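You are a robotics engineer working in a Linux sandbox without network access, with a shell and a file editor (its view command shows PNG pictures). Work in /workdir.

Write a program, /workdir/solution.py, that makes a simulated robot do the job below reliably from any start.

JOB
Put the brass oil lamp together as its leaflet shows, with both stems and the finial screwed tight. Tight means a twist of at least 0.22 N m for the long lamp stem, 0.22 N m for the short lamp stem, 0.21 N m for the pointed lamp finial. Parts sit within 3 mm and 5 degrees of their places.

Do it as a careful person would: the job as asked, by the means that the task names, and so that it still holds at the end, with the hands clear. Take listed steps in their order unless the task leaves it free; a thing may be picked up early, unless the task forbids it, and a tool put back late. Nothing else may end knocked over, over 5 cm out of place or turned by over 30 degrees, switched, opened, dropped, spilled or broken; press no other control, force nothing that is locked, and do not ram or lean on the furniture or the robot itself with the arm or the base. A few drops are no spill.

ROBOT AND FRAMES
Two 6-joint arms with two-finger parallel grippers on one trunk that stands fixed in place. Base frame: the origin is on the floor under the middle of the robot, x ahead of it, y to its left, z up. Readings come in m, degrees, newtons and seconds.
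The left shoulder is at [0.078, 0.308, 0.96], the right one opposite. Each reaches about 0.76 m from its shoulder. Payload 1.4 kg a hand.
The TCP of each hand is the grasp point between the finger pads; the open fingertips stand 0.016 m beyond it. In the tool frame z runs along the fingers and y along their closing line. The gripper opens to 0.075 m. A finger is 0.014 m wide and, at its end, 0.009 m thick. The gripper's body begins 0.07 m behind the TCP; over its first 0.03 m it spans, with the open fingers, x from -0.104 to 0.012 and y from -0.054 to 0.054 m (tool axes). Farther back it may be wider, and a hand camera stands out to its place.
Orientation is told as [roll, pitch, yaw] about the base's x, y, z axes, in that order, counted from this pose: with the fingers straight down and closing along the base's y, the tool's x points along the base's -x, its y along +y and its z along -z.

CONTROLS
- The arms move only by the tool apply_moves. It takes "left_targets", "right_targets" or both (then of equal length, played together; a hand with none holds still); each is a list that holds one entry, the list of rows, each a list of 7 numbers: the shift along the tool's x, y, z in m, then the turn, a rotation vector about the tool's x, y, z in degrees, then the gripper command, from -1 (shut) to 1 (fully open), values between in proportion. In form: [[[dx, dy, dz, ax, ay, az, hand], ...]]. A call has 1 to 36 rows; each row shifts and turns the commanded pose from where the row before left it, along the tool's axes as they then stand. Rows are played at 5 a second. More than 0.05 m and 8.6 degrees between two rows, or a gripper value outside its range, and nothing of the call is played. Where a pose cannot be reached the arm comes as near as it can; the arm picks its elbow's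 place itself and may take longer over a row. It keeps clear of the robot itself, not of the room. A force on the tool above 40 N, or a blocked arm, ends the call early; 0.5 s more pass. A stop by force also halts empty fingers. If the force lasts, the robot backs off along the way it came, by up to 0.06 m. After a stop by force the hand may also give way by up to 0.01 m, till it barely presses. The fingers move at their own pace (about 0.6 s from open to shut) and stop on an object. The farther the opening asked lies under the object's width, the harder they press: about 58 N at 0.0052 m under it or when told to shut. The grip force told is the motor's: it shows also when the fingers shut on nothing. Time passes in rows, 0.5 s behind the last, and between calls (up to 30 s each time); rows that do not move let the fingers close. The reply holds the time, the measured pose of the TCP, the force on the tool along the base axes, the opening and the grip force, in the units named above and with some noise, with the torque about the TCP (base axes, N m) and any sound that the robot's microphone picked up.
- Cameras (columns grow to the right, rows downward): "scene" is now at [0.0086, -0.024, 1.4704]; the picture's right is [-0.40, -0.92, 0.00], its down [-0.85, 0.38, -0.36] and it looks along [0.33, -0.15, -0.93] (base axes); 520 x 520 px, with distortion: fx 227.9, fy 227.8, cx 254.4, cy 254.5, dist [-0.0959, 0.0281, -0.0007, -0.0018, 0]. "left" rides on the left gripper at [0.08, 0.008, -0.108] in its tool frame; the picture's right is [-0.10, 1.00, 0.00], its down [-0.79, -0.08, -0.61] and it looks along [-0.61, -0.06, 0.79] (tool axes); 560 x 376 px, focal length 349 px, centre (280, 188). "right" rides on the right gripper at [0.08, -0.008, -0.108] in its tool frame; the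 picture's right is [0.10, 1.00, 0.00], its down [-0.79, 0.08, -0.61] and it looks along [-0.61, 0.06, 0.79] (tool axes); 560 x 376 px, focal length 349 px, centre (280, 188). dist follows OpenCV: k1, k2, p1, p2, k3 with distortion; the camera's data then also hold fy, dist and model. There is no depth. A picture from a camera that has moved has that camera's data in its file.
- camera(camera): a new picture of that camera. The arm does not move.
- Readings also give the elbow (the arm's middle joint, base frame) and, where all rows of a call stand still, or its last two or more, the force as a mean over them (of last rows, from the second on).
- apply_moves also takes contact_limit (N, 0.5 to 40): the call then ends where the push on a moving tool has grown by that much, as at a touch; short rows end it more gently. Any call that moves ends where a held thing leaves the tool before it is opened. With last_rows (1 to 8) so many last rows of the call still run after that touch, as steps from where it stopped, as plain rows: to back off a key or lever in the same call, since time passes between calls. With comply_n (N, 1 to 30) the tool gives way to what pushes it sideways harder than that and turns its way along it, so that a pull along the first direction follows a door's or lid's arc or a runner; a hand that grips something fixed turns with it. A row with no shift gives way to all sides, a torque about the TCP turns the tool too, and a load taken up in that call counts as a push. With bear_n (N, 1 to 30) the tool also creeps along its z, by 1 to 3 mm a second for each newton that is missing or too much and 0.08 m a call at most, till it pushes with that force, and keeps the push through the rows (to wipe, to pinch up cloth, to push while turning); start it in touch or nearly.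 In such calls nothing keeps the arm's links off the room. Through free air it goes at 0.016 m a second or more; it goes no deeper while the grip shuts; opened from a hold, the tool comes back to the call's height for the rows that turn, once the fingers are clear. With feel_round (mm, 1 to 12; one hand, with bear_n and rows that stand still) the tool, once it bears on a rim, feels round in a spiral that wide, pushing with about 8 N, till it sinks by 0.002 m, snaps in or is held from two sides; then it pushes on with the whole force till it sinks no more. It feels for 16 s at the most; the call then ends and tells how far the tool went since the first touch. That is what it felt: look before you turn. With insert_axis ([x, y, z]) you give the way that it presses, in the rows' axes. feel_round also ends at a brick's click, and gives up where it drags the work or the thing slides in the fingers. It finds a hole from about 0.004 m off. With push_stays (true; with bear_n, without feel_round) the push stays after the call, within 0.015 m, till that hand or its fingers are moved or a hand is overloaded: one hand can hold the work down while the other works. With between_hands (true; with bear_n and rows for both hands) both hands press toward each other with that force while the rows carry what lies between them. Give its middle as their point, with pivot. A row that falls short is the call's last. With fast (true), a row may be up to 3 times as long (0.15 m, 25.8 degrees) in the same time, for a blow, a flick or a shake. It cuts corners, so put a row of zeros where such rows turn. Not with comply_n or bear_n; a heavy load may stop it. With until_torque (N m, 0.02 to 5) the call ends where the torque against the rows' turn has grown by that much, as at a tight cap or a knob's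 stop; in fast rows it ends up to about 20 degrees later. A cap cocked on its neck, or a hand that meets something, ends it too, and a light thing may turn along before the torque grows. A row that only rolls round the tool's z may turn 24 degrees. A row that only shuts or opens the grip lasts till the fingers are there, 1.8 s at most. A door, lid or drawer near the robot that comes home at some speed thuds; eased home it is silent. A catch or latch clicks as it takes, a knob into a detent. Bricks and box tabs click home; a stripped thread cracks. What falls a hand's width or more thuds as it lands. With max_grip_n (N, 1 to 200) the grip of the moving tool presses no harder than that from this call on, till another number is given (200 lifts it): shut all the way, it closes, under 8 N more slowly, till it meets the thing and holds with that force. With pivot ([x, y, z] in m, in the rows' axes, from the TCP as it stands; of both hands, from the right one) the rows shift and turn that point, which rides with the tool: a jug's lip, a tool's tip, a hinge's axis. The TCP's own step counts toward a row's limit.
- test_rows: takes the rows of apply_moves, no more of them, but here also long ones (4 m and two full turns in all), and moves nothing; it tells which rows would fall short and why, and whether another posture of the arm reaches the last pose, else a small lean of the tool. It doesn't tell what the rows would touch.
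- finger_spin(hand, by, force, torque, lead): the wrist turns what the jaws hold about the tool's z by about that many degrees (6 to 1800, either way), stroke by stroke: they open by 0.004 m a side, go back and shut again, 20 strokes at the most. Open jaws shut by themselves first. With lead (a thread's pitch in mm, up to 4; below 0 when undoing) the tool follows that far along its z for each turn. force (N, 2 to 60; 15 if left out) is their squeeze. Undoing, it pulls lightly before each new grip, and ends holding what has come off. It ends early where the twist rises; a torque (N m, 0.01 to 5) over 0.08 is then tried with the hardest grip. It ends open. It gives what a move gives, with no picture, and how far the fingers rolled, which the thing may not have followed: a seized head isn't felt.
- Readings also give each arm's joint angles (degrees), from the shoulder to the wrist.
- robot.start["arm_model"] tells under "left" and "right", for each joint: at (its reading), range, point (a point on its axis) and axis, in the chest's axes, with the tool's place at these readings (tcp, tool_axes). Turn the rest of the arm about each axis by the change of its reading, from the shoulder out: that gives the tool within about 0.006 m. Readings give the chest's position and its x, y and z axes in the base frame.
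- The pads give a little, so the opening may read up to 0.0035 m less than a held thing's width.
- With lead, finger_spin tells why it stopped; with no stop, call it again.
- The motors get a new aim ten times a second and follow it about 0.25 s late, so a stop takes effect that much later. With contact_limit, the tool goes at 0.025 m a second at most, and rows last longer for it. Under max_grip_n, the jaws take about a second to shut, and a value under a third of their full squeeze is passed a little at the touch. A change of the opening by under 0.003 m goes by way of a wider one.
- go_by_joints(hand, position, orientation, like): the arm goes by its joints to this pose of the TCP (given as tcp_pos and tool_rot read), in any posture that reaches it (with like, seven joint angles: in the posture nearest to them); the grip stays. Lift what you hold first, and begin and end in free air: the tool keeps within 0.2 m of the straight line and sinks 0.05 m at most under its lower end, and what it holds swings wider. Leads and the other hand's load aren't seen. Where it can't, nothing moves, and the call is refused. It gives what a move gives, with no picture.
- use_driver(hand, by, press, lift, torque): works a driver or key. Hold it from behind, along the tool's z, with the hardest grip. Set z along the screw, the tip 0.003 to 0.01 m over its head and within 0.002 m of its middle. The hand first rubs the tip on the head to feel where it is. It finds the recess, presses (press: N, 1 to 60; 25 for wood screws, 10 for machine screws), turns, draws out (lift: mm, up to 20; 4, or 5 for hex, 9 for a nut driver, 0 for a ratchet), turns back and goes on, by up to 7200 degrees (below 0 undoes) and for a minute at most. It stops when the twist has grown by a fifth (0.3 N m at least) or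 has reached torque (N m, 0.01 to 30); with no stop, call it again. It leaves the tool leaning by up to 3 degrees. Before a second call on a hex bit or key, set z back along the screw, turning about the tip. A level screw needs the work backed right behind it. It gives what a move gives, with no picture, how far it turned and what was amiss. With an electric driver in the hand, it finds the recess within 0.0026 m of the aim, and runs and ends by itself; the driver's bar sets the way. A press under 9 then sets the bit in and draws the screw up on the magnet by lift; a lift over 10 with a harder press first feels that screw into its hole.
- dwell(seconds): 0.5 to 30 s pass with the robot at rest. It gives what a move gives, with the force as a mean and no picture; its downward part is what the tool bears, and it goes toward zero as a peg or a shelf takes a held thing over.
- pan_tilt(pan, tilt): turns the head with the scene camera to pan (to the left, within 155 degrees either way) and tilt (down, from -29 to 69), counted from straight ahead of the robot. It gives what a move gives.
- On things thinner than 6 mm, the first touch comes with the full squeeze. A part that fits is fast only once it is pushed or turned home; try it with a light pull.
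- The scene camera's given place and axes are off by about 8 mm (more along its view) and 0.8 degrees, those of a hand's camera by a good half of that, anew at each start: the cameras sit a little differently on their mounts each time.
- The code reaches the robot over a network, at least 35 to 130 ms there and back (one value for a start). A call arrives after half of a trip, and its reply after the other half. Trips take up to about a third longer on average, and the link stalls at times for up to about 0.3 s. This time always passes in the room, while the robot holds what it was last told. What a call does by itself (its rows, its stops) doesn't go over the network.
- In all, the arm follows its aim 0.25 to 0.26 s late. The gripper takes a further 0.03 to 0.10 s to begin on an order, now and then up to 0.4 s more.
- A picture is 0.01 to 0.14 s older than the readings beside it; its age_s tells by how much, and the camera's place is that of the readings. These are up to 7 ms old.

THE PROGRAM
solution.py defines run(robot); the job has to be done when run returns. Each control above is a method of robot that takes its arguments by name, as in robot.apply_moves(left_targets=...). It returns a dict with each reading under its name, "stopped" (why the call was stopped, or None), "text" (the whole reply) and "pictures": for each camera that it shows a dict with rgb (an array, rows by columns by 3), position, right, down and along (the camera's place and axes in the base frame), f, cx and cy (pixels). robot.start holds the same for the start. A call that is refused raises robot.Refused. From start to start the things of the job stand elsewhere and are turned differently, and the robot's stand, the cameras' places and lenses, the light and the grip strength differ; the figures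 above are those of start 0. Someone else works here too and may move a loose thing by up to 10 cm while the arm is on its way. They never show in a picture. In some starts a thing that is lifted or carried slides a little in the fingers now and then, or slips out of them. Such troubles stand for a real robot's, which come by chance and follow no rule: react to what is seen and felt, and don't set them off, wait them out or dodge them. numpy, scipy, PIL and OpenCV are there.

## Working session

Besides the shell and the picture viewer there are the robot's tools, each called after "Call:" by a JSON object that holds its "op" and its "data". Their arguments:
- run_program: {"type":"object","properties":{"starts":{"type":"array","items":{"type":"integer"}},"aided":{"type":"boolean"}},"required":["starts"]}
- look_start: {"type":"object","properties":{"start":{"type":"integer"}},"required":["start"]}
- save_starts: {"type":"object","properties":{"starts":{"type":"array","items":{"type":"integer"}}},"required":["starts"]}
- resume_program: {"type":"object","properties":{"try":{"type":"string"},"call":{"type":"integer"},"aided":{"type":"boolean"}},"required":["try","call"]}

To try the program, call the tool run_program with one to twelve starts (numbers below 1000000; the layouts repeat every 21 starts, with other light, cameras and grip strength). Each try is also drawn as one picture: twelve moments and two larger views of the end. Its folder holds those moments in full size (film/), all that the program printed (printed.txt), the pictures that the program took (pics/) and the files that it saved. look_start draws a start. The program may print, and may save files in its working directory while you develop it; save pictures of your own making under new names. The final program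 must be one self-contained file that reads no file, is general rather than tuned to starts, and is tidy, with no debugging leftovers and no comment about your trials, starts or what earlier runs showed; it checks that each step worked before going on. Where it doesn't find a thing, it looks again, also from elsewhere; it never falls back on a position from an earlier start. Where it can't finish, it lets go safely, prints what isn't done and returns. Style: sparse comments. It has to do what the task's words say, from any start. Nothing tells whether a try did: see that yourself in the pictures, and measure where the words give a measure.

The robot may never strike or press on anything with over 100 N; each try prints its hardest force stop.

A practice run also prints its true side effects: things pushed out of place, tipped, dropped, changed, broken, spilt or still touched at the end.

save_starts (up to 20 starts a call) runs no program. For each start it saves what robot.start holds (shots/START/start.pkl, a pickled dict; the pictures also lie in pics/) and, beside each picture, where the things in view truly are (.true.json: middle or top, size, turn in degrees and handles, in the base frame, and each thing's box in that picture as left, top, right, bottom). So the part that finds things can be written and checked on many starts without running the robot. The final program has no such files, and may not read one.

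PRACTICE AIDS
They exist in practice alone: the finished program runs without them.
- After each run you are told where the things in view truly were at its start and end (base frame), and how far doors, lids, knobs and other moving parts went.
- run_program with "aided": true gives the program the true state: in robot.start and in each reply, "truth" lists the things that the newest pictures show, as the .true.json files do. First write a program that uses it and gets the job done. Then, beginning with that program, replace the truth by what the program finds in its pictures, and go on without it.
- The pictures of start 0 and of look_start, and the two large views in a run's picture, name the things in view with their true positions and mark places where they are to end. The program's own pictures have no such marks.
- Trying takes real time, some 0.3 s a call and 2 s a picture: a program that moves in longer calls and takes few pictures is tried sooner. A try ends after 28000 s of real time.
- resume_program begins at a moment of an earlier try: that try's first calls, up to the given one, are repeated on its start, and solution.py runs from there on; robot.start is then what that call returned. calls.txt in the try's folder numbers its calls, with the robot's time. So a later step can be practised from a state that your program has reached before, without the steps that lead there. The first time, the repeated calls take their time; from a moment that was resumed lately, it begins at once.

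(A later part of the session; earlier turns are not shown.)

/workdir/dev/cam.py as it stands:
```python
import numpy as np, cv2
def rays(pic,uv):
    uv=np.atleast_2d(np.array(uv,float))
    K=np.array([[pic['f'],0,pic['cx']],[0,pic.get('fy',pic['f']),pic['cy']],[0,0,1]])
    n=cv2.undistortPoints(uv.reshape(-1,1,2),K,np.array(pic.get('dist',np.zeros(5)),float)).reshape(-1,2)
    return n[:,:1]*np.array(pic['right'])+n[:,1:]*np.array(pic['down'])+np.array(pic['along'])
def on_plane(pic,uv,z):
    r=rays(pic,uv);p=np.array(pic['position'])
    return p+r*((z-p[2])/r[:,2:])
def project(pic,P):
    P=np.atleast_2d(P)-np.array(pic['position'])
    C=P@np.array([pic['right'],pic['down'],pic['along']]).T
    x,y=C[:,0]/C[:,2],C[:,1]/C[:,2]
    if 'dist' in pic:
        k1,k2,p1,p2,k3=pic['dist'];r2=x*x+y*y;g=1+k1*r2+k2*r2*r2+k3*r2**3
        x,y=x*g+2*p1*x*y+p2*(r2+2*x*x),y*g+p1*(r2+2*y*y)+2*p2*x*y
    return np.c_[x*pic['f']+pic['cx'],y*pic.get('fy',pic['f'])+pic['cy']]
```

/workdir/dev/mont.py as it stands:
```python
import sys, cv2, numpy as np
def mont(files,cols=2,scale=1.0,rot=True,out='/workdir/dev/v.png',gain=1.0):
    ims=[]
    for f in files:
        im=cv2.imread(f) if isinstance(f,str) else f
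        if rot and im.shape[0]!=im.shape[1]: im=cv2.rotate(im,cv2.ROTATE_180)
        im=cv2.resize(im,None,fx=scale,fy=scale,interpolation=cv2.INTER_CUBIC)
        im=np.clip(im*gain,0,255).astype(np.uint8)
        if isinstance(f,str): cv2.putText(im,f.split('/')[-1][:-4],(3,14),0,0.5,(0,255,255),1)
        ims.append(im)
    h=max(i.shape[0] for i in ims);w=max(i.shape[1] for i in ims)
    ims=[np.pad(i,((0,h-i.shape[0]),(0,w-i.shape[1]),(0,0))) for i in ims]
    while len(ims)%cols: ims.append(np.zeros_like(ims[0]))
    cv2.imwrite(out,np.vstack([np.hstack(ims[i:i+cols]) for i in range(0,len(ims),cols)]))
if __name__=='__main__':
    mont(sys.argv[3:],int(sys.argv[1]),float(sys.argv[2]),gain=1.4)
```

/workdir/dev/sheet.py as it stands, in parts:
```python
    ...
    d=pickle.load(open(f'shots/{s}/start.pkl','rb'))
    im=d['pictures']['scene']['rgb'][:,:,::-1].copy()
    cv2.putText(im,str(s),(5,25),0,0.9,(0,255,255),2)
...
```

Call:
{"op": "run_program", "data": {"starts": [0]}}

```text
start 0: the program ran to its end; ended at 40 s after 46 calls; force stops 0; side effects: none; picture: runs/004_start0/film.png
truly, at the start (base frame, m): lamp foot middle [0.428, -0.098, 0.773], turned -47.0 degrees; round drip dish middle [0.667, -0.116, 0.744], turned -44.0 degrees; ribbed lamp bead middle [0.567, 0.025, 0.745], turned 0.0 degrees; spouted oil dish middle [0.574, -0.291, 0.745], turned -67.0 degrees; long lamp stem middle [0.349, 0.032, 0.79], turned 133.0 degrees; short lamp stem middle [0.3, -0.039, 0.777], turned -137.0 degrees; pointed lamp finial middle [0.468, -0.249, 0.762], turned 125.0 degrees; red sweet box tuck flap middle [0.271, 0.49, 0.731], turned to -0.0 degrees (shut 90.0, open 0.0); red sweet box lid middle [0.21, 0.429, 0.731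], turned to -0.0 degrees (shut 90.0, open 0.0); red sweet box right lid wing middle [0.285, 0.354, 0.731], turned to 0.0 degrees (shut 90.0, open 0.0); red sweet box back wall middle [0.146, 0.365, 0.731], turned to -0.0 degrees (shut 90.0, open 0.0); red sweet box right back ear middle [0.227, 0.282, 0.731], turned to 0.0 degrees (shut 90.0, open 0.0); red sweet box right outer wall middle [0.17, 0.211, 0.731], turned to -0.0 degrees (shut 90.0, open 0.0); red sweet box right wall top middle [0.196, 0.186, 0.731], turned to 0.0 degrees (shut 90.0, open 0.0); red sweet box right inner wall middle [0.221, 0.161, 0.731], turned to 0.0 degrees (shut 90.0, open 0.0); red sweet box left inner wall middle [-0.058, 0.44, 0.731], turned to 0.0 degrees (shut 90.0, open 0.0)
truly, at the end (base frame, m): lamp foot middle [0.428, -0.098, 0.773], turned -47.0 degrees; round drip dish middle [0.667, -0.116, 0.744], turned -44.0 degrees; ribbed lamp bead middle [0.567, 0.025, 0.745], turned 0.0 degrees; spouted oil dish middle [0.574, -0.291, 0.745], turned -67.0 degrees; long lamp stem middle [0.349, 0.032, 0.79], turned 133.0 degrees; short lamp stem middle [0.3, -0.039, 0.777], turned -137.0 degrees; pointed lamp finial middle [0.468, -0.249, 0.762], turned 125.0 degrees; leaflet middle [0.682, 0.131, 0.863], turned -46.0 degrees; red sweet box right inner wall middle [0.221, 0.161, 0.731], turned to 0.0 degrees (shut 90.0, open 0.0); red sweet box right wall top middle [0.196, 0.186, 0.731], turned to 0.0 degrees (shut 90.0, open 0.0); red sweet box right back ear middle [0.227, 0.282, 0.731], turned to 0.0 degrees (shut 90.0, open 0.0); red sweet box right lid wing middle [0.285, 0.354, 0.731], turned to 0.0 degrees (shut 90.0, open 0.0); red sweet box right outer wall middle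 [0.17, 0.211, 0.731], turned to -0.0 degrees (shut 90.0, open 0.0)
truly, parts that move: red sweet box tuck flap turns from 90 (shut) to 0 (open) degrees: -0 at the start, -0 to -0 on the way, -0 at the end; red sweet box lid turns from 90 (shut) to 0 (open) degrees: -0 at the start, -0 to -0 on the way, -0 at the end; red sweet box right lid wing turns from 90 (shut) to 0 (open) degrees: 0 at the start, 0 to 0 on the way, 0 at the end; red sweet box back wall turns from 90 (shut) to 0 (open) degrees: -0 at the start, -0 to -0 on the way, -0 at the end; red sweet box right back ear turns from 90 (shut) to 0 (open) degrees: 0 at the start, 0 to 0 on the way, 0 at the end; red sweet box right outer wall turns from 90 (shut) to 0 (open) degrees: -0 at the start, -0 to -0 on the way, -0 at the end; red sweet box right wall top turns from 90 (shut) to 0 (open) degrees: 0 at the start, 0 to 0 on the way, 0 at the end; red sweet box right inner wall turns from 90 (shut) to 0 (open) degrees: 0 at the start, 0 to 0 on the way, 0 at the end
42, 5) [0.4333, -0.2535, 0.8051] [7.6, 16.4, 0.0, 139.9, -18.3, 91.5, 1.4] None
GO right [ 0.4 -0.3  0.9] (0, -35, 10) [0.3995, -0.3007, 0.8985] [-2.2, -2.5, 0.0, 130.3, 17.6, 83.2, -9.6] None
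GO right [ 0.517 -0.29   0.788] (0, -35, -5) [0.5158, -0.2896, 0.7885] [2.2, 34.0, 0.0, 111.4, 0.1, 93.9, 5.5] None
GO right [ 0.5 -0.3  0.9] (0, -35, 10) [0.4998, -0.3004, 0.8979] [-1.5, 18.5, 0.0, 106.1, 20.9, 83.6, -9.3] None
GO right [ 0.53  -0.291  0.8  ] (0, -10, -5) [0.5301, -0.2906, 0.8023] [0.9, 52.2, 0.0, 68.9, 48.4, 90.9, 5.5] None
GO right [ 0.5 -0.3  0.9] (0, -35, 10) [0.4993, -0.3002, 0.8987] [-1.4, 18.6, 0.0, 105.7, 21.6, 84.0, -9.1] None
GO right [ 0.6   -0.153  0.784] (0, -35, 25) [0.6003, -0.1518, 0.7852] [14.2, 53.5, 0.0, 76.0, 15.8, 83.7, -9.0] None
GO right [ 0.5  -0.2   0.93] (0, -35, 10) [0.5014, -0.1988, 0.9293] [13.2, 18.7, 0.0, 98.7, 27.3, 91.4, 2.3] None
GO right [ 0.33 -0.2   0.93] (0, -35, 30) [0.3307, -0.2002, 0.9297] [17.9, -16.9, 0.0, 134.5, 27.9, 83.4, -9.6] None
GO right [ 0.358 -0.154  0.801] (0, -45, 35) [0.3592, -0.1546, 0.8021] [23.0, 10.1, 0.0, 152.7, -27.0, 81.9, -8.7] None
GO right [ 0.397 -0.123  0.815] (0, -45, 35) [0.3977, -0.1222, 0.8162] [25.6, 14.8, 0.0, 140.7, -20.2, 83.1, -7.0] None
GO right [ 0.3  -0.2   0.93] (0, -35, 30) [0.2999, -0.1994, 0.9293] [20.5, -24.2, 0.0, 139.2, 30.3, 84.4, -7.7] None
GO right [ 0.25 -0.45  0.95] (0, 0, 0) [0.2503, -0.4492, 0.9496] [-32.7, 1.7, 0.0, 109.8, 68.5, 89.8, -32.4] None
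GO left [0.3  0.2  0.93] (0, -35, -30) [0.2999, 0.2001, 0.9298] [20.3, -24.3, 0.0, 139.1, 30.5, 84.4, -8.0] None
GO left [0.319 0.072 0.806] (0, -45, -50) [0.3197, 0.0723, 0.8068] [38.4, 10.9, 0.0, 149.4, -24.7, 82.0, -8.1] None
GO left [0.325 0.064 0.835] (0, -45, -50) [0.3256, 0.0636, 0.8344] [38.9, 6.2, 0.0, 145.2, -15.9, 82.0, -8.0] None
GO left [0.27 0.1  0.93] (0, -35, -50) [0.2698, 0.0996, 0.9289] [41.8, -16.7, 0.0, 134.8, 27.1, 85.0, -6.7] None
GO left [ 0.285 -0.002  0.795] (0, -45, -65) [0.2859, -0.0015, 0.7956] [49.9, 18.7, 0.0, 142.4, -25.3, 79.9, -10.4] None
GO left [0.27 0.1  0.93] (0, -35, -50) [0.2699, 0.0988, 0.9291] [42.0, -16.5, 0.0, 134.5, 27.2, 85.1, -6.8] None
GO left [0.45 0.1  0.93] (0, -35, -30) [0.4475, 0.1005, 0.9291] [26.8, 15.7, 0.0, 102.4, 27.4, 88.1, -3.0] None
GO left [0.534 0.045 0.772] (0, -35, -28) [0.5338, 0.0453, 0.7735] [28.3, 50.1, 0.0, 85.7, 9.3, 89.9, -0.1] None
GO left [0.531 0.047 0.787] (0, -20, -28) [0.5315, 0.0476, 0.7882] [28.2, 60.1, 0.0, 58.1, 41.6, 90.1, 0.2] None
```

```bash
cd /workdir/runs/004_start0/pics; ls *.png; python3 - <<'E'
import sys,glob,cv2
sys.path.insert(0,'/workdir/dev')
from mont import mont
fs=[f for f in sorted(glob.glob('*.png')) if not f.startswith('000')]
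mont(fs,3,1.0,gain=1.4)
E
```

```text
000_left.png
000_right.png
000_scene.png
004_right.png
010_right.png
015_right.png
019_right.png
025_right.png
028_right.png
035_left.png
039_left.png
043_left.png
049_left.png
053_left.png
```

View /workdir/dev/v.png

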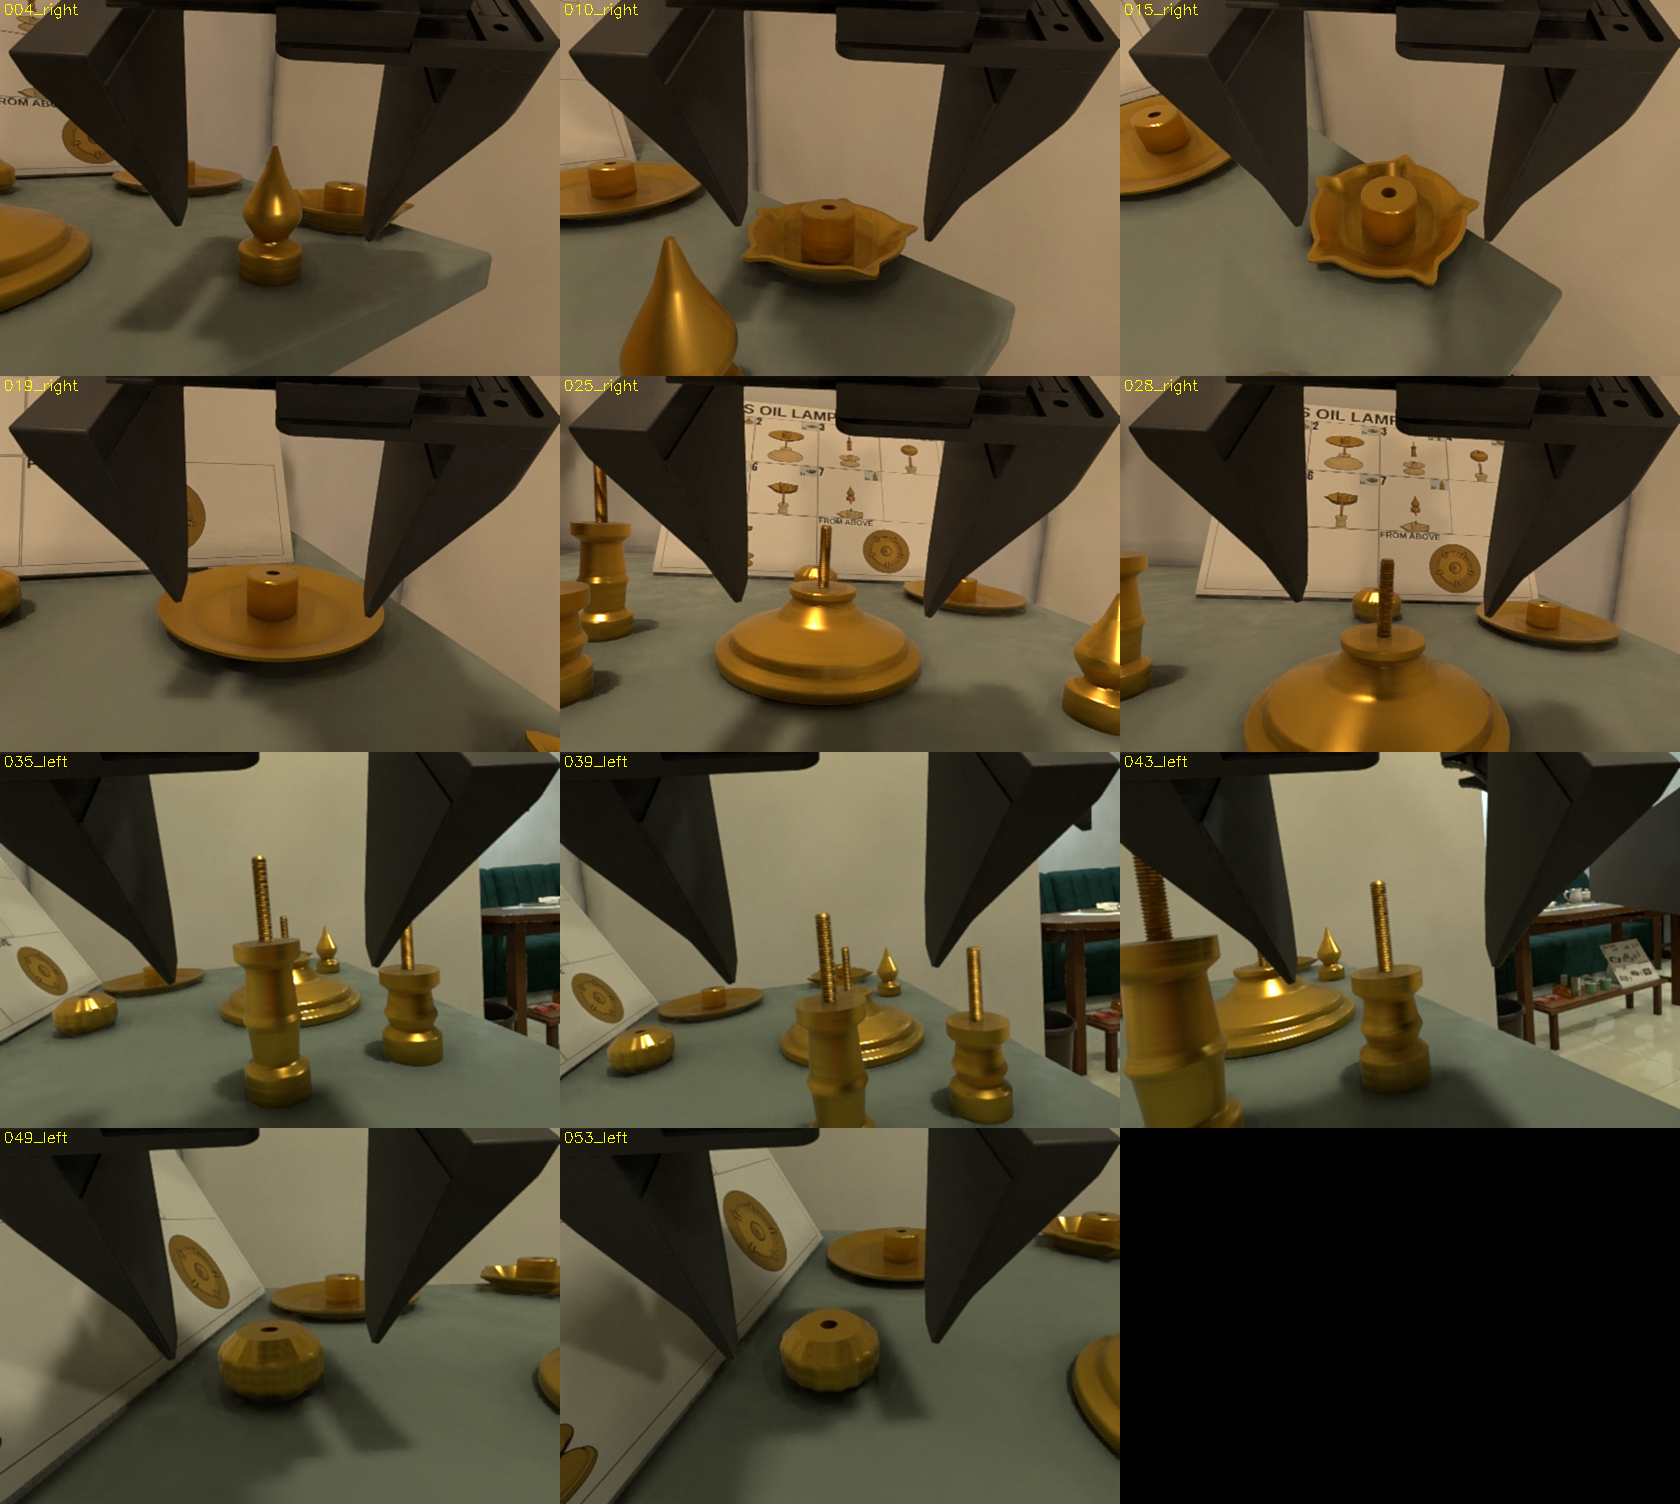

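```bash
cd /workdir/dev; cat > rect.py <<'E'
import pickle, numpy as np, cv2
from cam import *
log=pickle.load(open('../runs/004_start0/log.pkl','rb'))
pics=[list(r['pictures'].values())[0] for r in log]
def rect(pic,c,w,h0,h1,s=6):
    c=np.array(c);d=c-np.array(pic['position']);d[2]=0;d/=np.linalg.norm(d)
    u=np.array([d[1],-d[0],0])
    xs=np.arange(-w,w,1/s);zs=np.arange(h1,h0,-1/s)
    X,Z=np.meshgrid(xs,zs)
    P=c+X.reshape(-1,1)*u/1000+Z.reshape(-1,1)*np.array([0,0,1e-3])
    uv=project(pic,P).astype(np.float32).reshape(*X.shape,2)
    im=cv2.remap(np.ascontiguousarray(pic['rgb'][:,:,::-1]),uv[...,0],uv[...,1],cv2.INTER_CUBIC)
    im=np.clip(im*1.5,0,255).astype(np.uint8)
    for z in range(int(h0//10+1)*10,h1,10):
        y=int((h1-z)*s);cv2.line(im,(0,y),(15,y),(255,255,0));cv2.putText(im,str(z),(16,y+4),0,0.4,(255,255,0))
    for x in range(-w//10*10+10,w,10):
        xx=int((x+w)*s);cv2.line(im,(xx,0),(xx,10),(255,255,0));cv2.putText(im,str(x),(xx-8,22),0,0.4,(255,255,0))
    print(np.linalg.norm((c-np.array(pic['position']))[:2]),pic['position'][2]-0.73)
    return im
if __name__=='__main__':
    a=rect(pics[6],(0.349,0.032,0.73),40,-25,135)
    b=rect(pics[8],(0.3,-0.039,0.73),40,-25,135)
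    c=rect(pics[0],(0.468,-0.249,0.73),40,-25,135)
    cv2.imwrite('v.png',np.hstack([a,b,c]))
E
python3 rect.py
```

```text
0.18280098468006126 0.09720000000000006
0.17317947337949724 0.08489999999999998
0.16648297210225435 0.0726
```

View /workdir/dev/v.png

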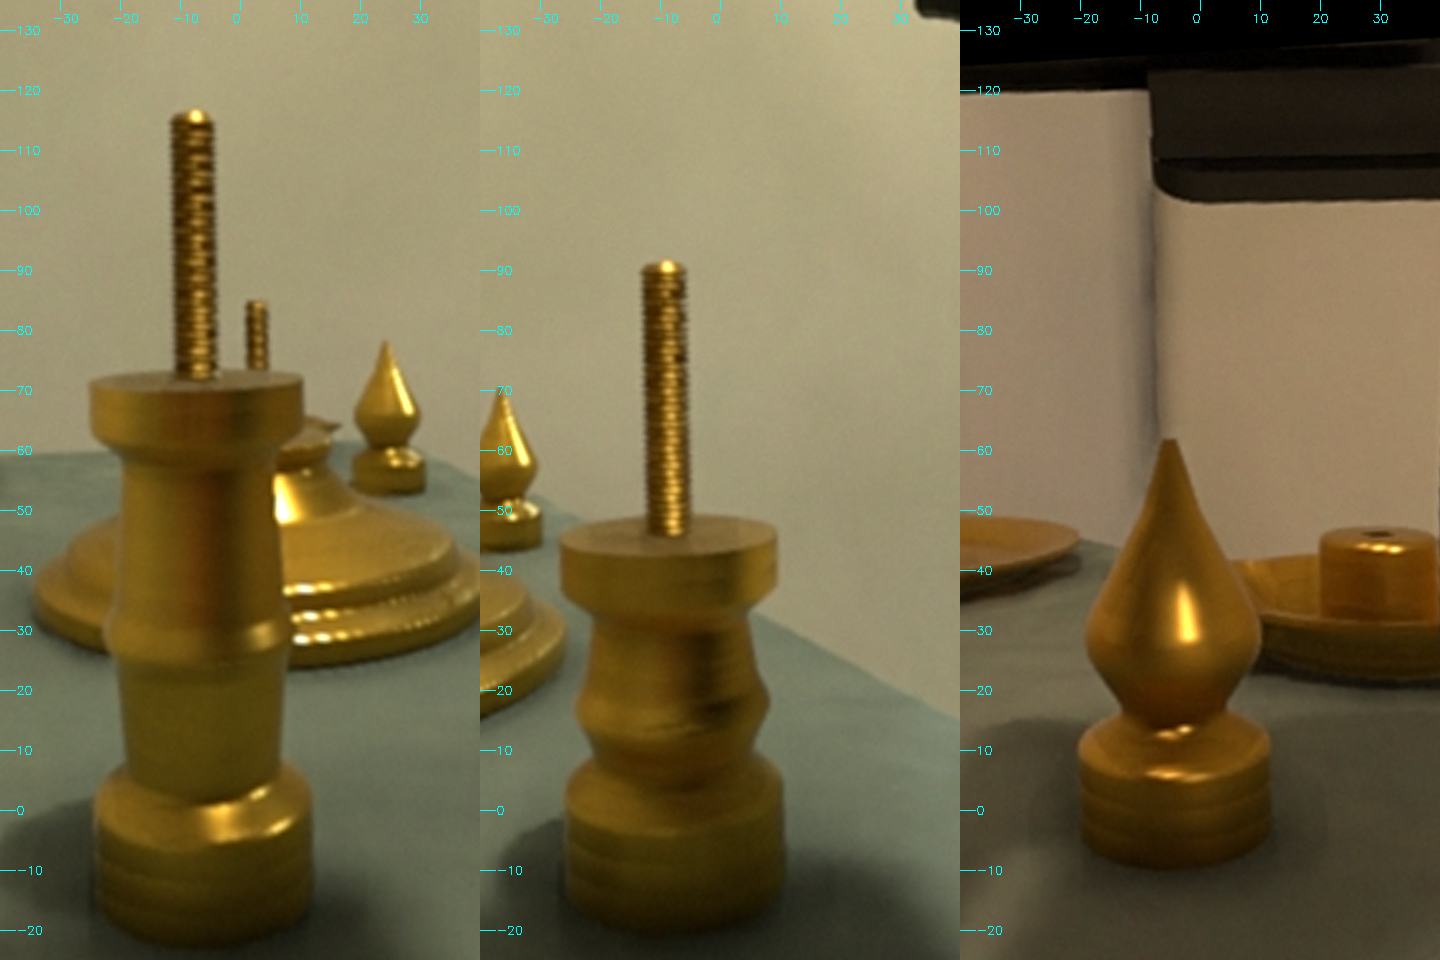

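```bash
cd /workdir/dev; python3 - <<'E'
import pickle,numpy as np,cv2
from rect import *
a=rect(pics[4],(0.428,-0.098,0.73),80,-30,100,5)
b=rect(pics[3],(0.667,-0.116,0.73),80,-30,50,5)
c=rect(pics[1],(0.574,-0.291,0.73),80,-30,50,5)
d=rect(pics[9],(0.567,0.025,0.73),80,-30,100,5)
cv2.imwrite('v.png',np.vstack([np.hstack([a,d]),np.hstack([b,c])]))
E
cd ..; cat > solution.py <<'E'
import numpy as np, pickle, time
from scipy.spatial.transform import Rotation as Rot
R0=np.diag([-1.,1.,-1.])
def run(robot):
    np.set_printoptions(precision=1,suppress=True,linewidth=160)
    r=robot.go_by_joints(hand='right',position=[0.45,-0.2,0.95],orientation=[0,-35,15])
    p0=np.array([0.45,-0.2,0.95])
    def show(tag,r): print(tag,r['time_s'],(np.array(r['right_tcp_pos'])-p0)*1000,r['right_tool_rot'],r['right_force'],r['right_moment'],r['right_joint angles'])
    show('go',r)
    R=Rot.from_euler('xyz',[0,-35,15],degrees=True).as_matrix()@R0
    def step(d,n=1,z=0):
        d=R.T@np.array(d)/1000/n
        t=time.time();r=robot.apply_moves(right_targets=[[[*map(float,d),0,0,0,1]]*n+[[0,0,0,0,0,0,1]]*z]);return r
    for i in range(2): show('zero',step([0,0,0]))
    show('dwell',robot.dwell(seconds=3))
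    for ax in range(3):
        for sg in (1,-1):
            for i in range(6):
                d=np.zeros(3);d[ax]=0.7*sg
                show(f'ax{ax} {sg}',step(d))
    show('big',step([30,0,0],3));show('dwell',robot.dwell(seconds=1));show('dwell',robot.dwell(seconds=2))
    show('back',step([-30,0,0],3));show('dwell',robot.dwell(seconds=1));show('dwell',robot.dwell(seconds=2))
    show('big',step([0,0,-50],3));show('dwell',robot.dwell(seconds=1));show('dwell',robot.dwell(seconds=2))
    show('back',step([0,0,50],3));show('dwell',robot.dwell(seconds=1));show('dwell',robot.dwell(seconds=2))
    show('big',step([0,50,0],3));show('dwell',robot.dwell(seconds=1));show('dwell',robot.dwell(seconds=2))
    show('back',step([0,-50,0],3));show('dwell',robot.dwell(seconds=1));show('dwell',robot.dwell(seconds=2))
E
```

```text
0.221549023920215 0.0917
0.20272508478232293 0.09730000000000005
0.18524761806835732 0.10140000000000005
0.16627654675269143 0.08530000000000004
```

View /workdir/dev/v.png

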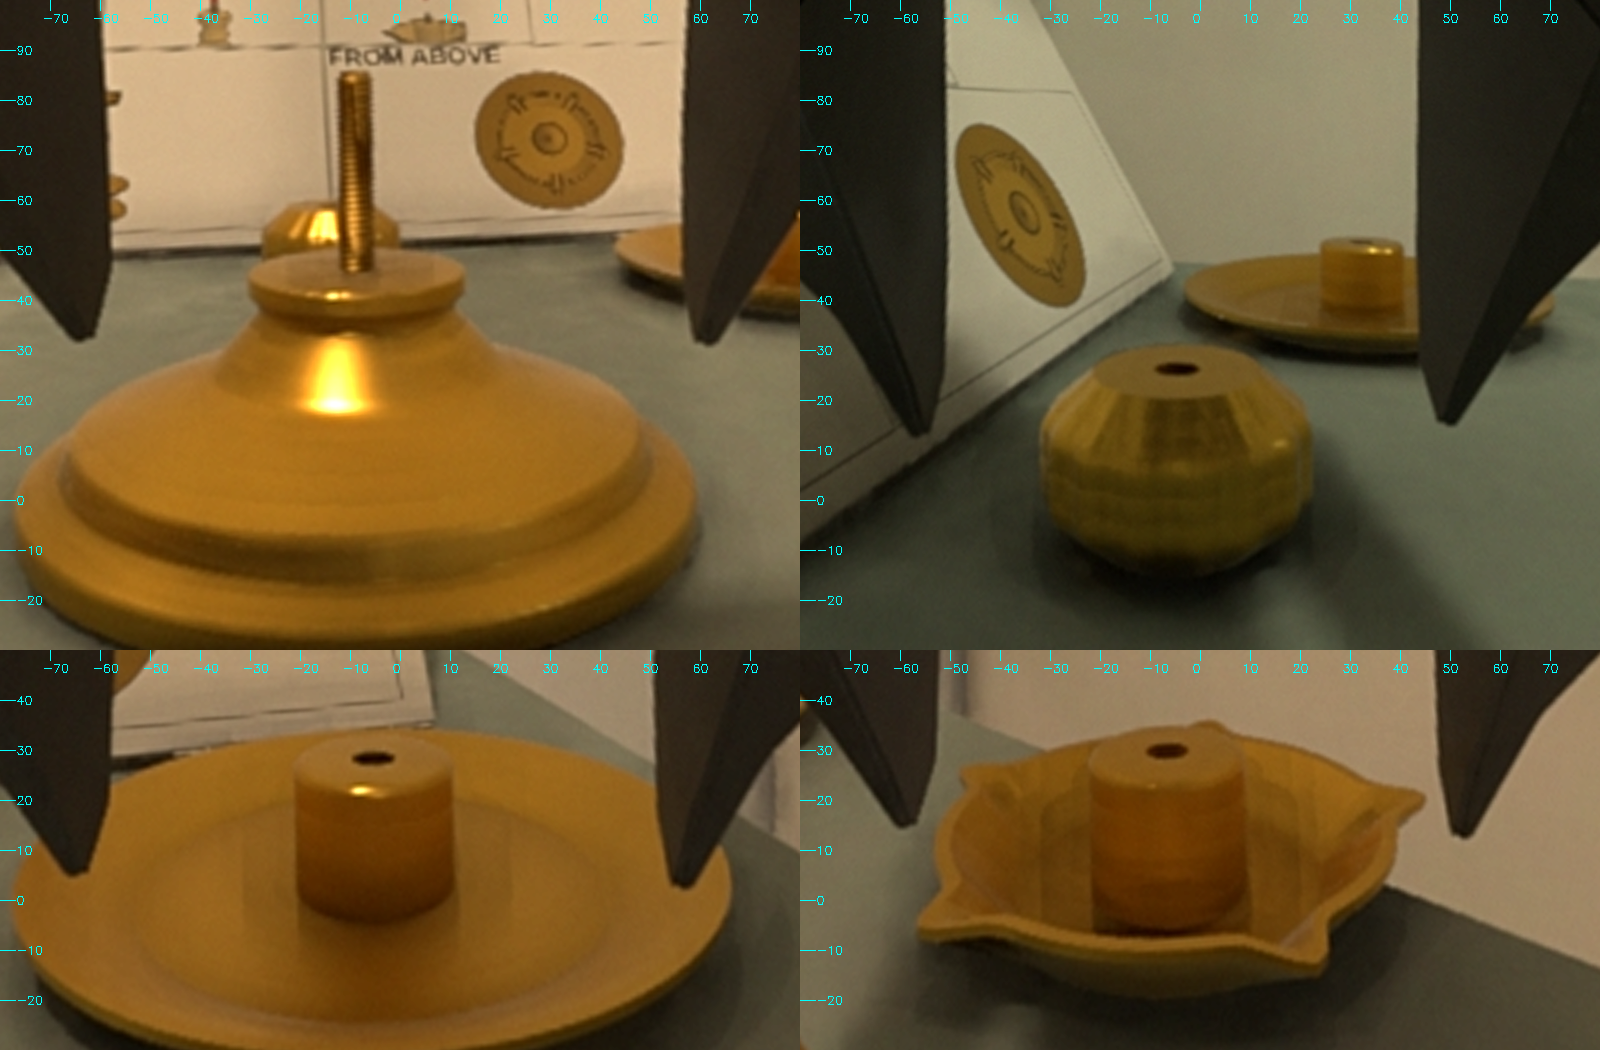

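Call:
{"op": "run_program", "data": {"starts": [0]}}

```text
start 0: the program ran to its end; ended at 67 s after 58 calls; force stops 0; side effects: none; picture: runs/005_start0/film.png
truly, at the start (base frame, m): lamp foot middle [0.428, -0.098, 0.773], turned -47.0 degrees; round drip dish middle [0.667, -0.116, 0.744], turned -44.0 degrees; ribbed lamp bead middle [0.567, 0.025, 0.745], turned 0.0 degrees; spouted oil dish middle [0.574, -0.291, 0.745], turned -67.0 degrees; long lamp stem middle [0.349, 0.032, 0.79], turned 133.0 degrees; short lamp stem middle [0.3, -0.039, 0.777], turned -137.0 degrees; pointed lamp finial middle [0.468, -0.249, 0.762], turned 125.0 degrees; red sweet box tuck flap middle [0.271, 0.49, 0.731], turned to -0.0 degrees (shut 90.0, open 0.0); red sweet box lid middle [0.21, 0.429, 0.731], turned to -0.0 degrees (shut 90.0, open 0.0); red sweet box right lid wing middle [0.285, 0.354, 0.731], turned to 0.0 degrees (shut 90.0, open 0.0); red sweet box back wall middle [0.146, 0.365, 0.731], turned to -0.0 degrees (shut 90.0, open 0.0); red sweet box right back ear middle [0.227, 0.282, 0.731], turned to 0.0 degrees (shut 90.0, open 0.0); red sweet box right outer wall middle [0.17, 0.211, 0.731], turned to -0.0 degrees (shut 90.0, open 0.0); red sweet box right wall top middle [0.196, 0.186, 0.731], turned to 0.0 degrees (shut 90.0, open 0.0); red sweet box right inner wall middle [0.221, 0.161, 0.731], turned to 0.0 degrees (shut 90.0, open 0.0); red sweet box left inner wall middle [-0.058, 0.44, 0.731], turned to 0.0 degrees (shut 90.0, open 0.0)
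truly, at the end (base frame, m): lamp foot middle [0.428, -0.098, 0.773], turned -47.0 degrees; round drip dish middle [0.667, -0.116, 0.744], turned -44.0 degrees; ribbed lamp bead middle [0.567, 0.025, 0.745], turned 0.0 degrees; spouted oil dish middle [0.574, -0.291, 0.745], turned -67.0 degrees; long lamp stem middle [0.349, 0.032, 0.79], turned 133.0 degrees; short lamp stem middle [0.3, -0.039, 0.777], turned -137.0 degrees; pointed lamp finial middle [0.468, -0.249, 0.762], turned 125.0 degrees; red sweet box tuck flap middle [0.271, 0.49, 0.731], turned to -0.0 degrees (shut 90.0, open 0.0); red sweet box lid middle [0.21, 0.429, 0.731], turned to -0.0 degrees (shut 90.0, open 0.0); red sweet box right lid wing middle [0.285, 0.354, 0.731], turned to 0.0 degrees (shut 90.0, open 0.0); red sweet box back wall middle [0.146, 0.365, 0.731], turned to -0.0 degrees (shut 90.0, open 0.0); red sweet box right back ear middle [0.227, 0.282, 0.731], turned to 0.0 degrees (shut 90.0, open 0.0); red sweet box right outer wall middle [0.17, 0.211, 0.731], turned to -0.0 degrees (shut 90.0, open 0.0); red sweet box right wall top middle [0.196, 0.186, 0.731], turned to 0.0 degrees (shut 90.0, open 0.0); red sweet box right inner wall middle [0.221, 0.161, 0.731], turned to 0.0 degrees (shut 90.0, open 0.0); red sweet box left inner wall middle [-0.058, 0.44, 0.731], turned to 0.0 degrees (shut 90.0, open 0.0)
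truly, parts that move: red sweet box tuck flap turns from 90 (shut) to 0 (open) degrees: -0 at the start, -0 to -0 on the way, -0 at the end; red sweet box lid turns from 90 (shut) to 0 (open) degrees: -0 at the start, -0 to -0 on the way, -0 at the end; red sweet box right lid wing turns from 90 (shut) to 0 (open) degrees: 0 at the start, 0 to 0 on the way, 0 at the end; red sweet box back wall turns from 90 (shut) to 0 (open) degrees: -0 at the start, -0 to -0 on the way, -0 at the end; red sweet box right back ear turns from 90 (shut) to 0 (open) degrees: 0 at the start, 0 to 0 on the way, 0 at the end; red sweet box right outer wall turns from 90 (shut) to 0 (open) degrees: -0 at the start, -0 to -0 on the way, -0 at the end; red sweet box right wall top turns from 90 (shut) to 0 (open) degrees: 0 at the start, 0 to 0 on the way, 0 at the end; red sweet box right inner wall turns from 90 (shut) to 0 (open) degrees: 0 at the start, 0 to 0 on the way, 0 at the end
0] [0.4, 0.0, 0.6] [-0.04, -0.01, -0.03] [14.4, 7.3, 0.0, 107.6, 30.2, 89.9, -0.4]
ax2 -1 35.0 [-0.5  0.2 -0.1] [-0.2, -34.8, 15.0] [-3.7, 0.7, -1.6] [0.04, 0.06, -0.04] [14.4, 7.4, 0.0, 107.7, 30.2, 89.9, -0.5]
big 36.4 [31.4 -0.5  0.2] [-0.1, -35.3, 14.7] [-6.3, -0.1, -2.6] [0.02, -0.09, -0.05] [13.1, 13.6, 0.0, 100.4, 30.8, 89.1, -1.3]
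dwell 37.9 [31.5 -0.5  0.4] [0.0, -35.3, 14.7] [-5.3, -0.1, -0.5] [-0.02, -0.05, -0.02] [13.0, 13.6, 0.0, 100.4, 30.8, 89.1, -1.3]
dwell 40.5 [31.6 -0.5  0.4] [0.0, -35.3, 14.7] [-4.2, -0.9, -1.2] [0.01, -0.08, -0.05] [13.0, 13.6, 0.0, 100.3, 30.8, 89.1, -1.3]
back 41.7 [ 0.2 -0.1 -1.3] [0.1, -34.6, 15.3] [4.6, -0.1, 1.0] [0.03, 0.06, 0.08] [14.1, 7.7, 0.0, 107.5, 30.2, 89.2, -1.0]
dwell 43.3 [ 0.1 -0.1 -1.4] [0.1, -34.6, 15.3] [3.9, 0.2, 0.9] [-0.01, 0.01, 0.04] [14.1, 7.7, 0.0, 107.5, 30.2, 89.2, -1.0]
dwell 45.9 [ 0.  -0.1 -1.4] [0.1, -34.6, 15.3] [3.6, 0.7, 0.8] [-0.05, 0.05, 0.06] [14.2, 7.7, 0.0, 107.5, 30.2, 89.2, -1.0]
big 47.0 [ -1.   -1.1 -47.8] [0.1, -35.0, 15.2] [-1.4, -1.2, 3.2] [-0.07, 0.1, 0.04] [14.1, 10.1, 0.0, 115.9, 19.1, 89.3, -0.9]
dwell 48.6 [ -0.8  -1.  -48.5] [0.1, -34.9, 15.2] [-1.1, 0.0, 0.6] [-0.02, 0.02, 0.06] [14.1, 10.2, 0.0, 115.9, 19.0, 89.2, -0.9]
dwell 51.2 [ -0.9  -1.  -48.7] [0.1, -34.9, 15.2] [-0.1, 0.3, 1.4] [0.02, 0.02, 0.03] [14.1, 10.3, 0.0, 115.9, 19.0, 89.2, -0.9]
back 52.3 [ 0.2 -0.4 -0.5] [0.1, -34.9, 15.3] [0.3, -0.1, -3.2] [0.03, -0.07, 0.04] [14.1, 7.4, 0.0, 107.8, 29.9, 89.2, -1.0]
dwell 53.9 [ 0.3 -0.4 -0.3] [0.1, -35.0, 15.3] [0.4, 0.1, -2.8] [0.02, -0.04, 0.03] [14.1, 7.4, 0.0, 107.8, 29.8, 89.2, -1.0]
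dwell 56.5 [ 0.4 -0.3 -0.1] [0.1, -35.0, 15.3] [0.7, 0.4, -1.4] [0.02, -0.01, 0.01] [14.1, 7.4, 0.0, 107.8, 29.8, 89.2, -1.0]
big 57.7 [-0.1 50.5  0.8] [0.2, -35.2, 15.4] [-6.5, -2.8, -1.4] [0.02, -0.01, 0.07] [22.0, 10.4, 0.0, 104.1, 30.4, 93.7, 5.4]
dwell 59.2 [ 0.  50.6  0.4] [0.2, -35.2, 15.4] [-3.2, -1.6, -1.2] [0.04, 0.01, 0.07] [22.0, 10.5, 0.0, 104.1, 30.4, 93.6, 5.4]
dwell 61.8 [ 0.1 50.7  0.5] [0.2, -35.2, 15.4] [-3.9, -1.5, 0.0] [0.04, -0.05, 0.07] [22.0, 10.5, 0.0, 104.0, 30.4, 93.6, 5.4]
back 63.0 [-0.6 -0.6 -0.8] [0.0, -34.6, 14.7] [3.2, 0.9, -0.1] [0.0, -0.01, -0.1] [14.3, 7.5, 0.0, 107.7, 30.2, 89.8, -0.4]
dwell 64.6 [-0.6 -0.8 -0.9] [-0.1, -34.6, 14.7] [2.4, 1.5, -0.2] [-0.06, 0.03, -0.09] [14.3, 7.5, 0.0, 107.7, 30.2, 89.8, -0.3]
dwell 67.2 [-0.6 -0.8 -0.9] [-0.1, -34.6, 14.7] [2.7, 0.4, 0.2] [-0.04, 0.04, -0.06] [14.3, 7.5, 0.0, 107.7, 30.2, 89.8, -0.4]
```

```bash
cd /workdir; head -42 runs/005_start0/printed.txt | cut -d']' -f1-3
```

```text
go 1.4 [-0.7 -0.7  0.4] [-0.3, -34.9, 15.4] [2.8, 0.2, 1.3
zero 2.2 [-0.7  0.5  0.5] [-0.2, -34.9, 15.5] [1.5, -0.6, 1.2
zero 3.0 [-0.8  0.4  0.4] [-0.2, -34.9, 15.5] [0.7, -0.2, 1.4
dwell 6.6 [-0.8  0.4  0.3] [-0.2, -34.9, 15.5] [-0.7, 0.3, 1.7
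ax0 1 7.4 [-0.7 -0.3 -0.2] [-0.2, -34.8, 15.4] [-3.9, -0.3, -1.2
ax0 1 8.2 [-0.6 -0.3 -0.2] [-0.2, -34.9, 15.4] [-4.1, -1.2, -2.0
ax0 1 9.0 [ 0.2  0.3 -0.7] [-0.2, -34.8, 15.4] [-3.7, -1.8, -0.9
ax0 1 9.8 [1.4 0.5 0.4] [-0.2, -35.0, 15.4] [-3.8, -1.3, -1.5
ax0 1 10.6 [1.9 0.3 0.2] [-0.2, -35.0, 15.3] [-4.2, -0.1, -0.5
ax0 1 11.3 [3.2 0.6 0.1] [-0.2, -35.0, 15.3] [-3.4, -0.7, -1.8
ax0 -1 12.1 [3.3 0.6 0.1] [-0.2, -35.0, 15.3] [-2.9, -2.3, -0.9
ax0 -1 12.9 [3.3 0.6 0.2] [-0.2, -35.0, 15.3] [-4.3, -1.3, -0.9
ax0 -1 13.7 [2.7 0.8 0. ] [-0.2, -35.0, 15.4] [4.2, 1.7, 1.8
ax0 -1 14.5 [ 1.9  0.3 -0.5] [-0.2, -34.8, 15.3] [3.5, 0.7, 1.3
ax0 -1 15.3 [ 0.2  0.4 -0.6] [-0.2, -34.8, 15.4] [4.7, 1.1, 1.5
ax0 -1 16.1 [-0.2  0.7 -0.7] [-0.2, -34.8, 15.4] [3.8, 1.4, 1.2
ax1 1 16.8 [-0.7  1.1 -0.7] [-0.2, -34.8, 15.5] [4.6, 0.7, 0.3
ax1 1 17.6 [-1.1  2.2 -0.9] [-0.2, -34.8, 15.4] [2.8, -0.5, 0.1
ax1 1 18.5 [-1.1  2.2 -0.9] [-0.2, -34.8, 15.5] [2.4, 0.3, 0.3
ax1 1 19.3 [-1.   2.7 -0.9] [-0.2, -34.8, 15.5] [-1.1, -1.5, -1.7
ax1 1 20.1 [-1.2  3.6 -0.9] [-0.2, -34.8, 15.5] [0.8, 0.3, 0.3
ax1 1 20.9 [-1.1  4.1 -0.7] [-0.2, -34.8, 15.5] [-2.3, -0.9, -1.4
ax1 -1 21.6 [-0.9  3.9 -0.7] [-0.2, -34.9, 15.4] [0.8, -0.6, 1.1
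ax1 -1 22.4 [-1.1  2.7 -1. ] [-0.2, -34.8, 15.3] [2.9, 1.6, 1.0
ax1 -1 23.2 [-0.9  2.5 -1. ] [-0.2, -34.8, 15.3] [-4.1, -1.6, -1.9
ax1 -1 24.0 [-0.9  2.3 -0.9] [-0.2, -34.8, 15.3] [0.6, -0.5, -0.6
ax1 -1 24.8 [-0.4  1.3 -0.6] [-0.2, -34.8, 15.1] [0.4, 1.4, -0.7
ax1 -1 25.6 [-0.4  1.3 -0.6] [-0.2, -34.8, 15.1] [-0.4, 0.6, -1.4
ax2 1 26.4 [-0.3  0.2 -0.6] [-0.2, -34.8, 15.0] [2.9, 0.4, 0.2
ax2 1 27.1 [-0.2  0.4  0.1] [-0.2, -34.9, 15.0] [0.7, 0.5, -1.2
ax2 1 27.9 [0.6 0.8 1.2] [-0.2, -35.1, 15.0] [0.7, 0.2, -1.6
ax2 1 28.7 [0.6 0.4 2. ] [-0.2, -35.1, 15.0] [-0.5, -0.7, -3.1
ax2 1 29.5 [0.6 0.4 2. ] [-0.2, -35.1, 15.0] [-0.5, 0.8, -2.6
ax2 1 30.3 [0.7 0.4 2.1] [-0.2, -35.1, 14.9] [0.0, 1.0, -2.3
ax2 -1 31.1 [0.7 0.4 2.2] [-0.2, -35.1, 14.9] [0.6, 1.1, -2.0
ax2 -1 31.9 [0.8 0.4 2.3] [-0.2, -35.1, 14.9] [0.8, 0.1, -1.0
ax2 -1 32.6 [0.6 0.5 1.9] [-0.2, -35.1, 15.0] [1.8, 1.0, -0.1
ax2 -1 33.4 [-0.1 -0.2  0.6] [-0.2, -34.9, 14.9] [2.9, 0.7, 1.9
ax2 -1 34.2 [-0.1  0.2  0.7] [-0.2, -34.9, 15.0] [0.4, 0.0, 0.6
ax2 -1 35.0 [-0.5  0.2 -0.1] [-0.2, -34.8, 15.0] [-3.7, 0.7, -1.6
big 36.4 [31.4 -0.5  0.2] [-0.1, -35.3, 14.7] [-6.3, -0.1, -2.6
dwell 37.9 [31.5 -0.5  0.4] [0.0, -35.3, 14.7] [-5.3, -0.1, -0.5
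```

```bash
cd /workdir/dev; python3 - <<'E'
import pickle,numpy as np,cv2
from rect import pics
ps=[pics[1],pics[4],pics[6],pics[9]]
for s in (3,7,11,19):
    d=pickle.load(open(f'../shots/{s}/start.pkl','rb'));q=dict(d['pictures']['scene']);q['rgb']=q['rgb'][60:436,:];ps.append(q)
out=[]
for p in ps:
    im=cv2.GaussianBlur(p['rgb'].astype(np.float32),(0,0),0.6)
    R,G,B=im[...,0],im[...,1],im[...,2]
    f=np.log((np.minimum(G,R)+4)/(B+4))
    print(np.percentile(f,[5,50,80,99]).round(2),np.percentile(G,[5,50,95]))
    v=cv2.applyColorMap(np.clip(f/2*255,0,255).astype(np.uint8),cv2.COLORMAP_TURBO)
    out.append(np.pad(v,((0,0),(0,560-v.shape[1]),(0,0))))
bar=cv2.applyColorMap(np.tile(np.linspace(0,255,560).astype(np.uint8),(376,1)),cv2.COLORMAP_TURBO)
out.append(bar)
cv2.imwrite('v.png',np.vstack([np.hstack(out[i:i+3]) for i in (0,3,6)]))
E
```

```text
[0.25 0.29 0.36 1.98] [14.67177401 59.12070274 99.43613853]
[0.24 0.3  0.44 1.73] [ 15.81016774  63.66627693 120.24459114]
[0.1  0.25 0.36 1.57] [ 13.03606658  72.66879272 112.83290138]
[0.21 0.25 0.32 1.53] [14.19745531 55.99670219 99.6660923 ]
[0.19 0.25 0.28 1.19] [ 28.91223278  95.44597244 120.3573864 ]
[0.17 0.24 0.27 0.84] [ 21.69548216  93.41572189 120.98013268]
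[0.06 0.18 0.22 1.15] [ 18.44519958  72.89268112 110.18799896]
[0.15 0.21 0.25 0.86] [ 19.50750055  87.53422928 111.80981865]
```

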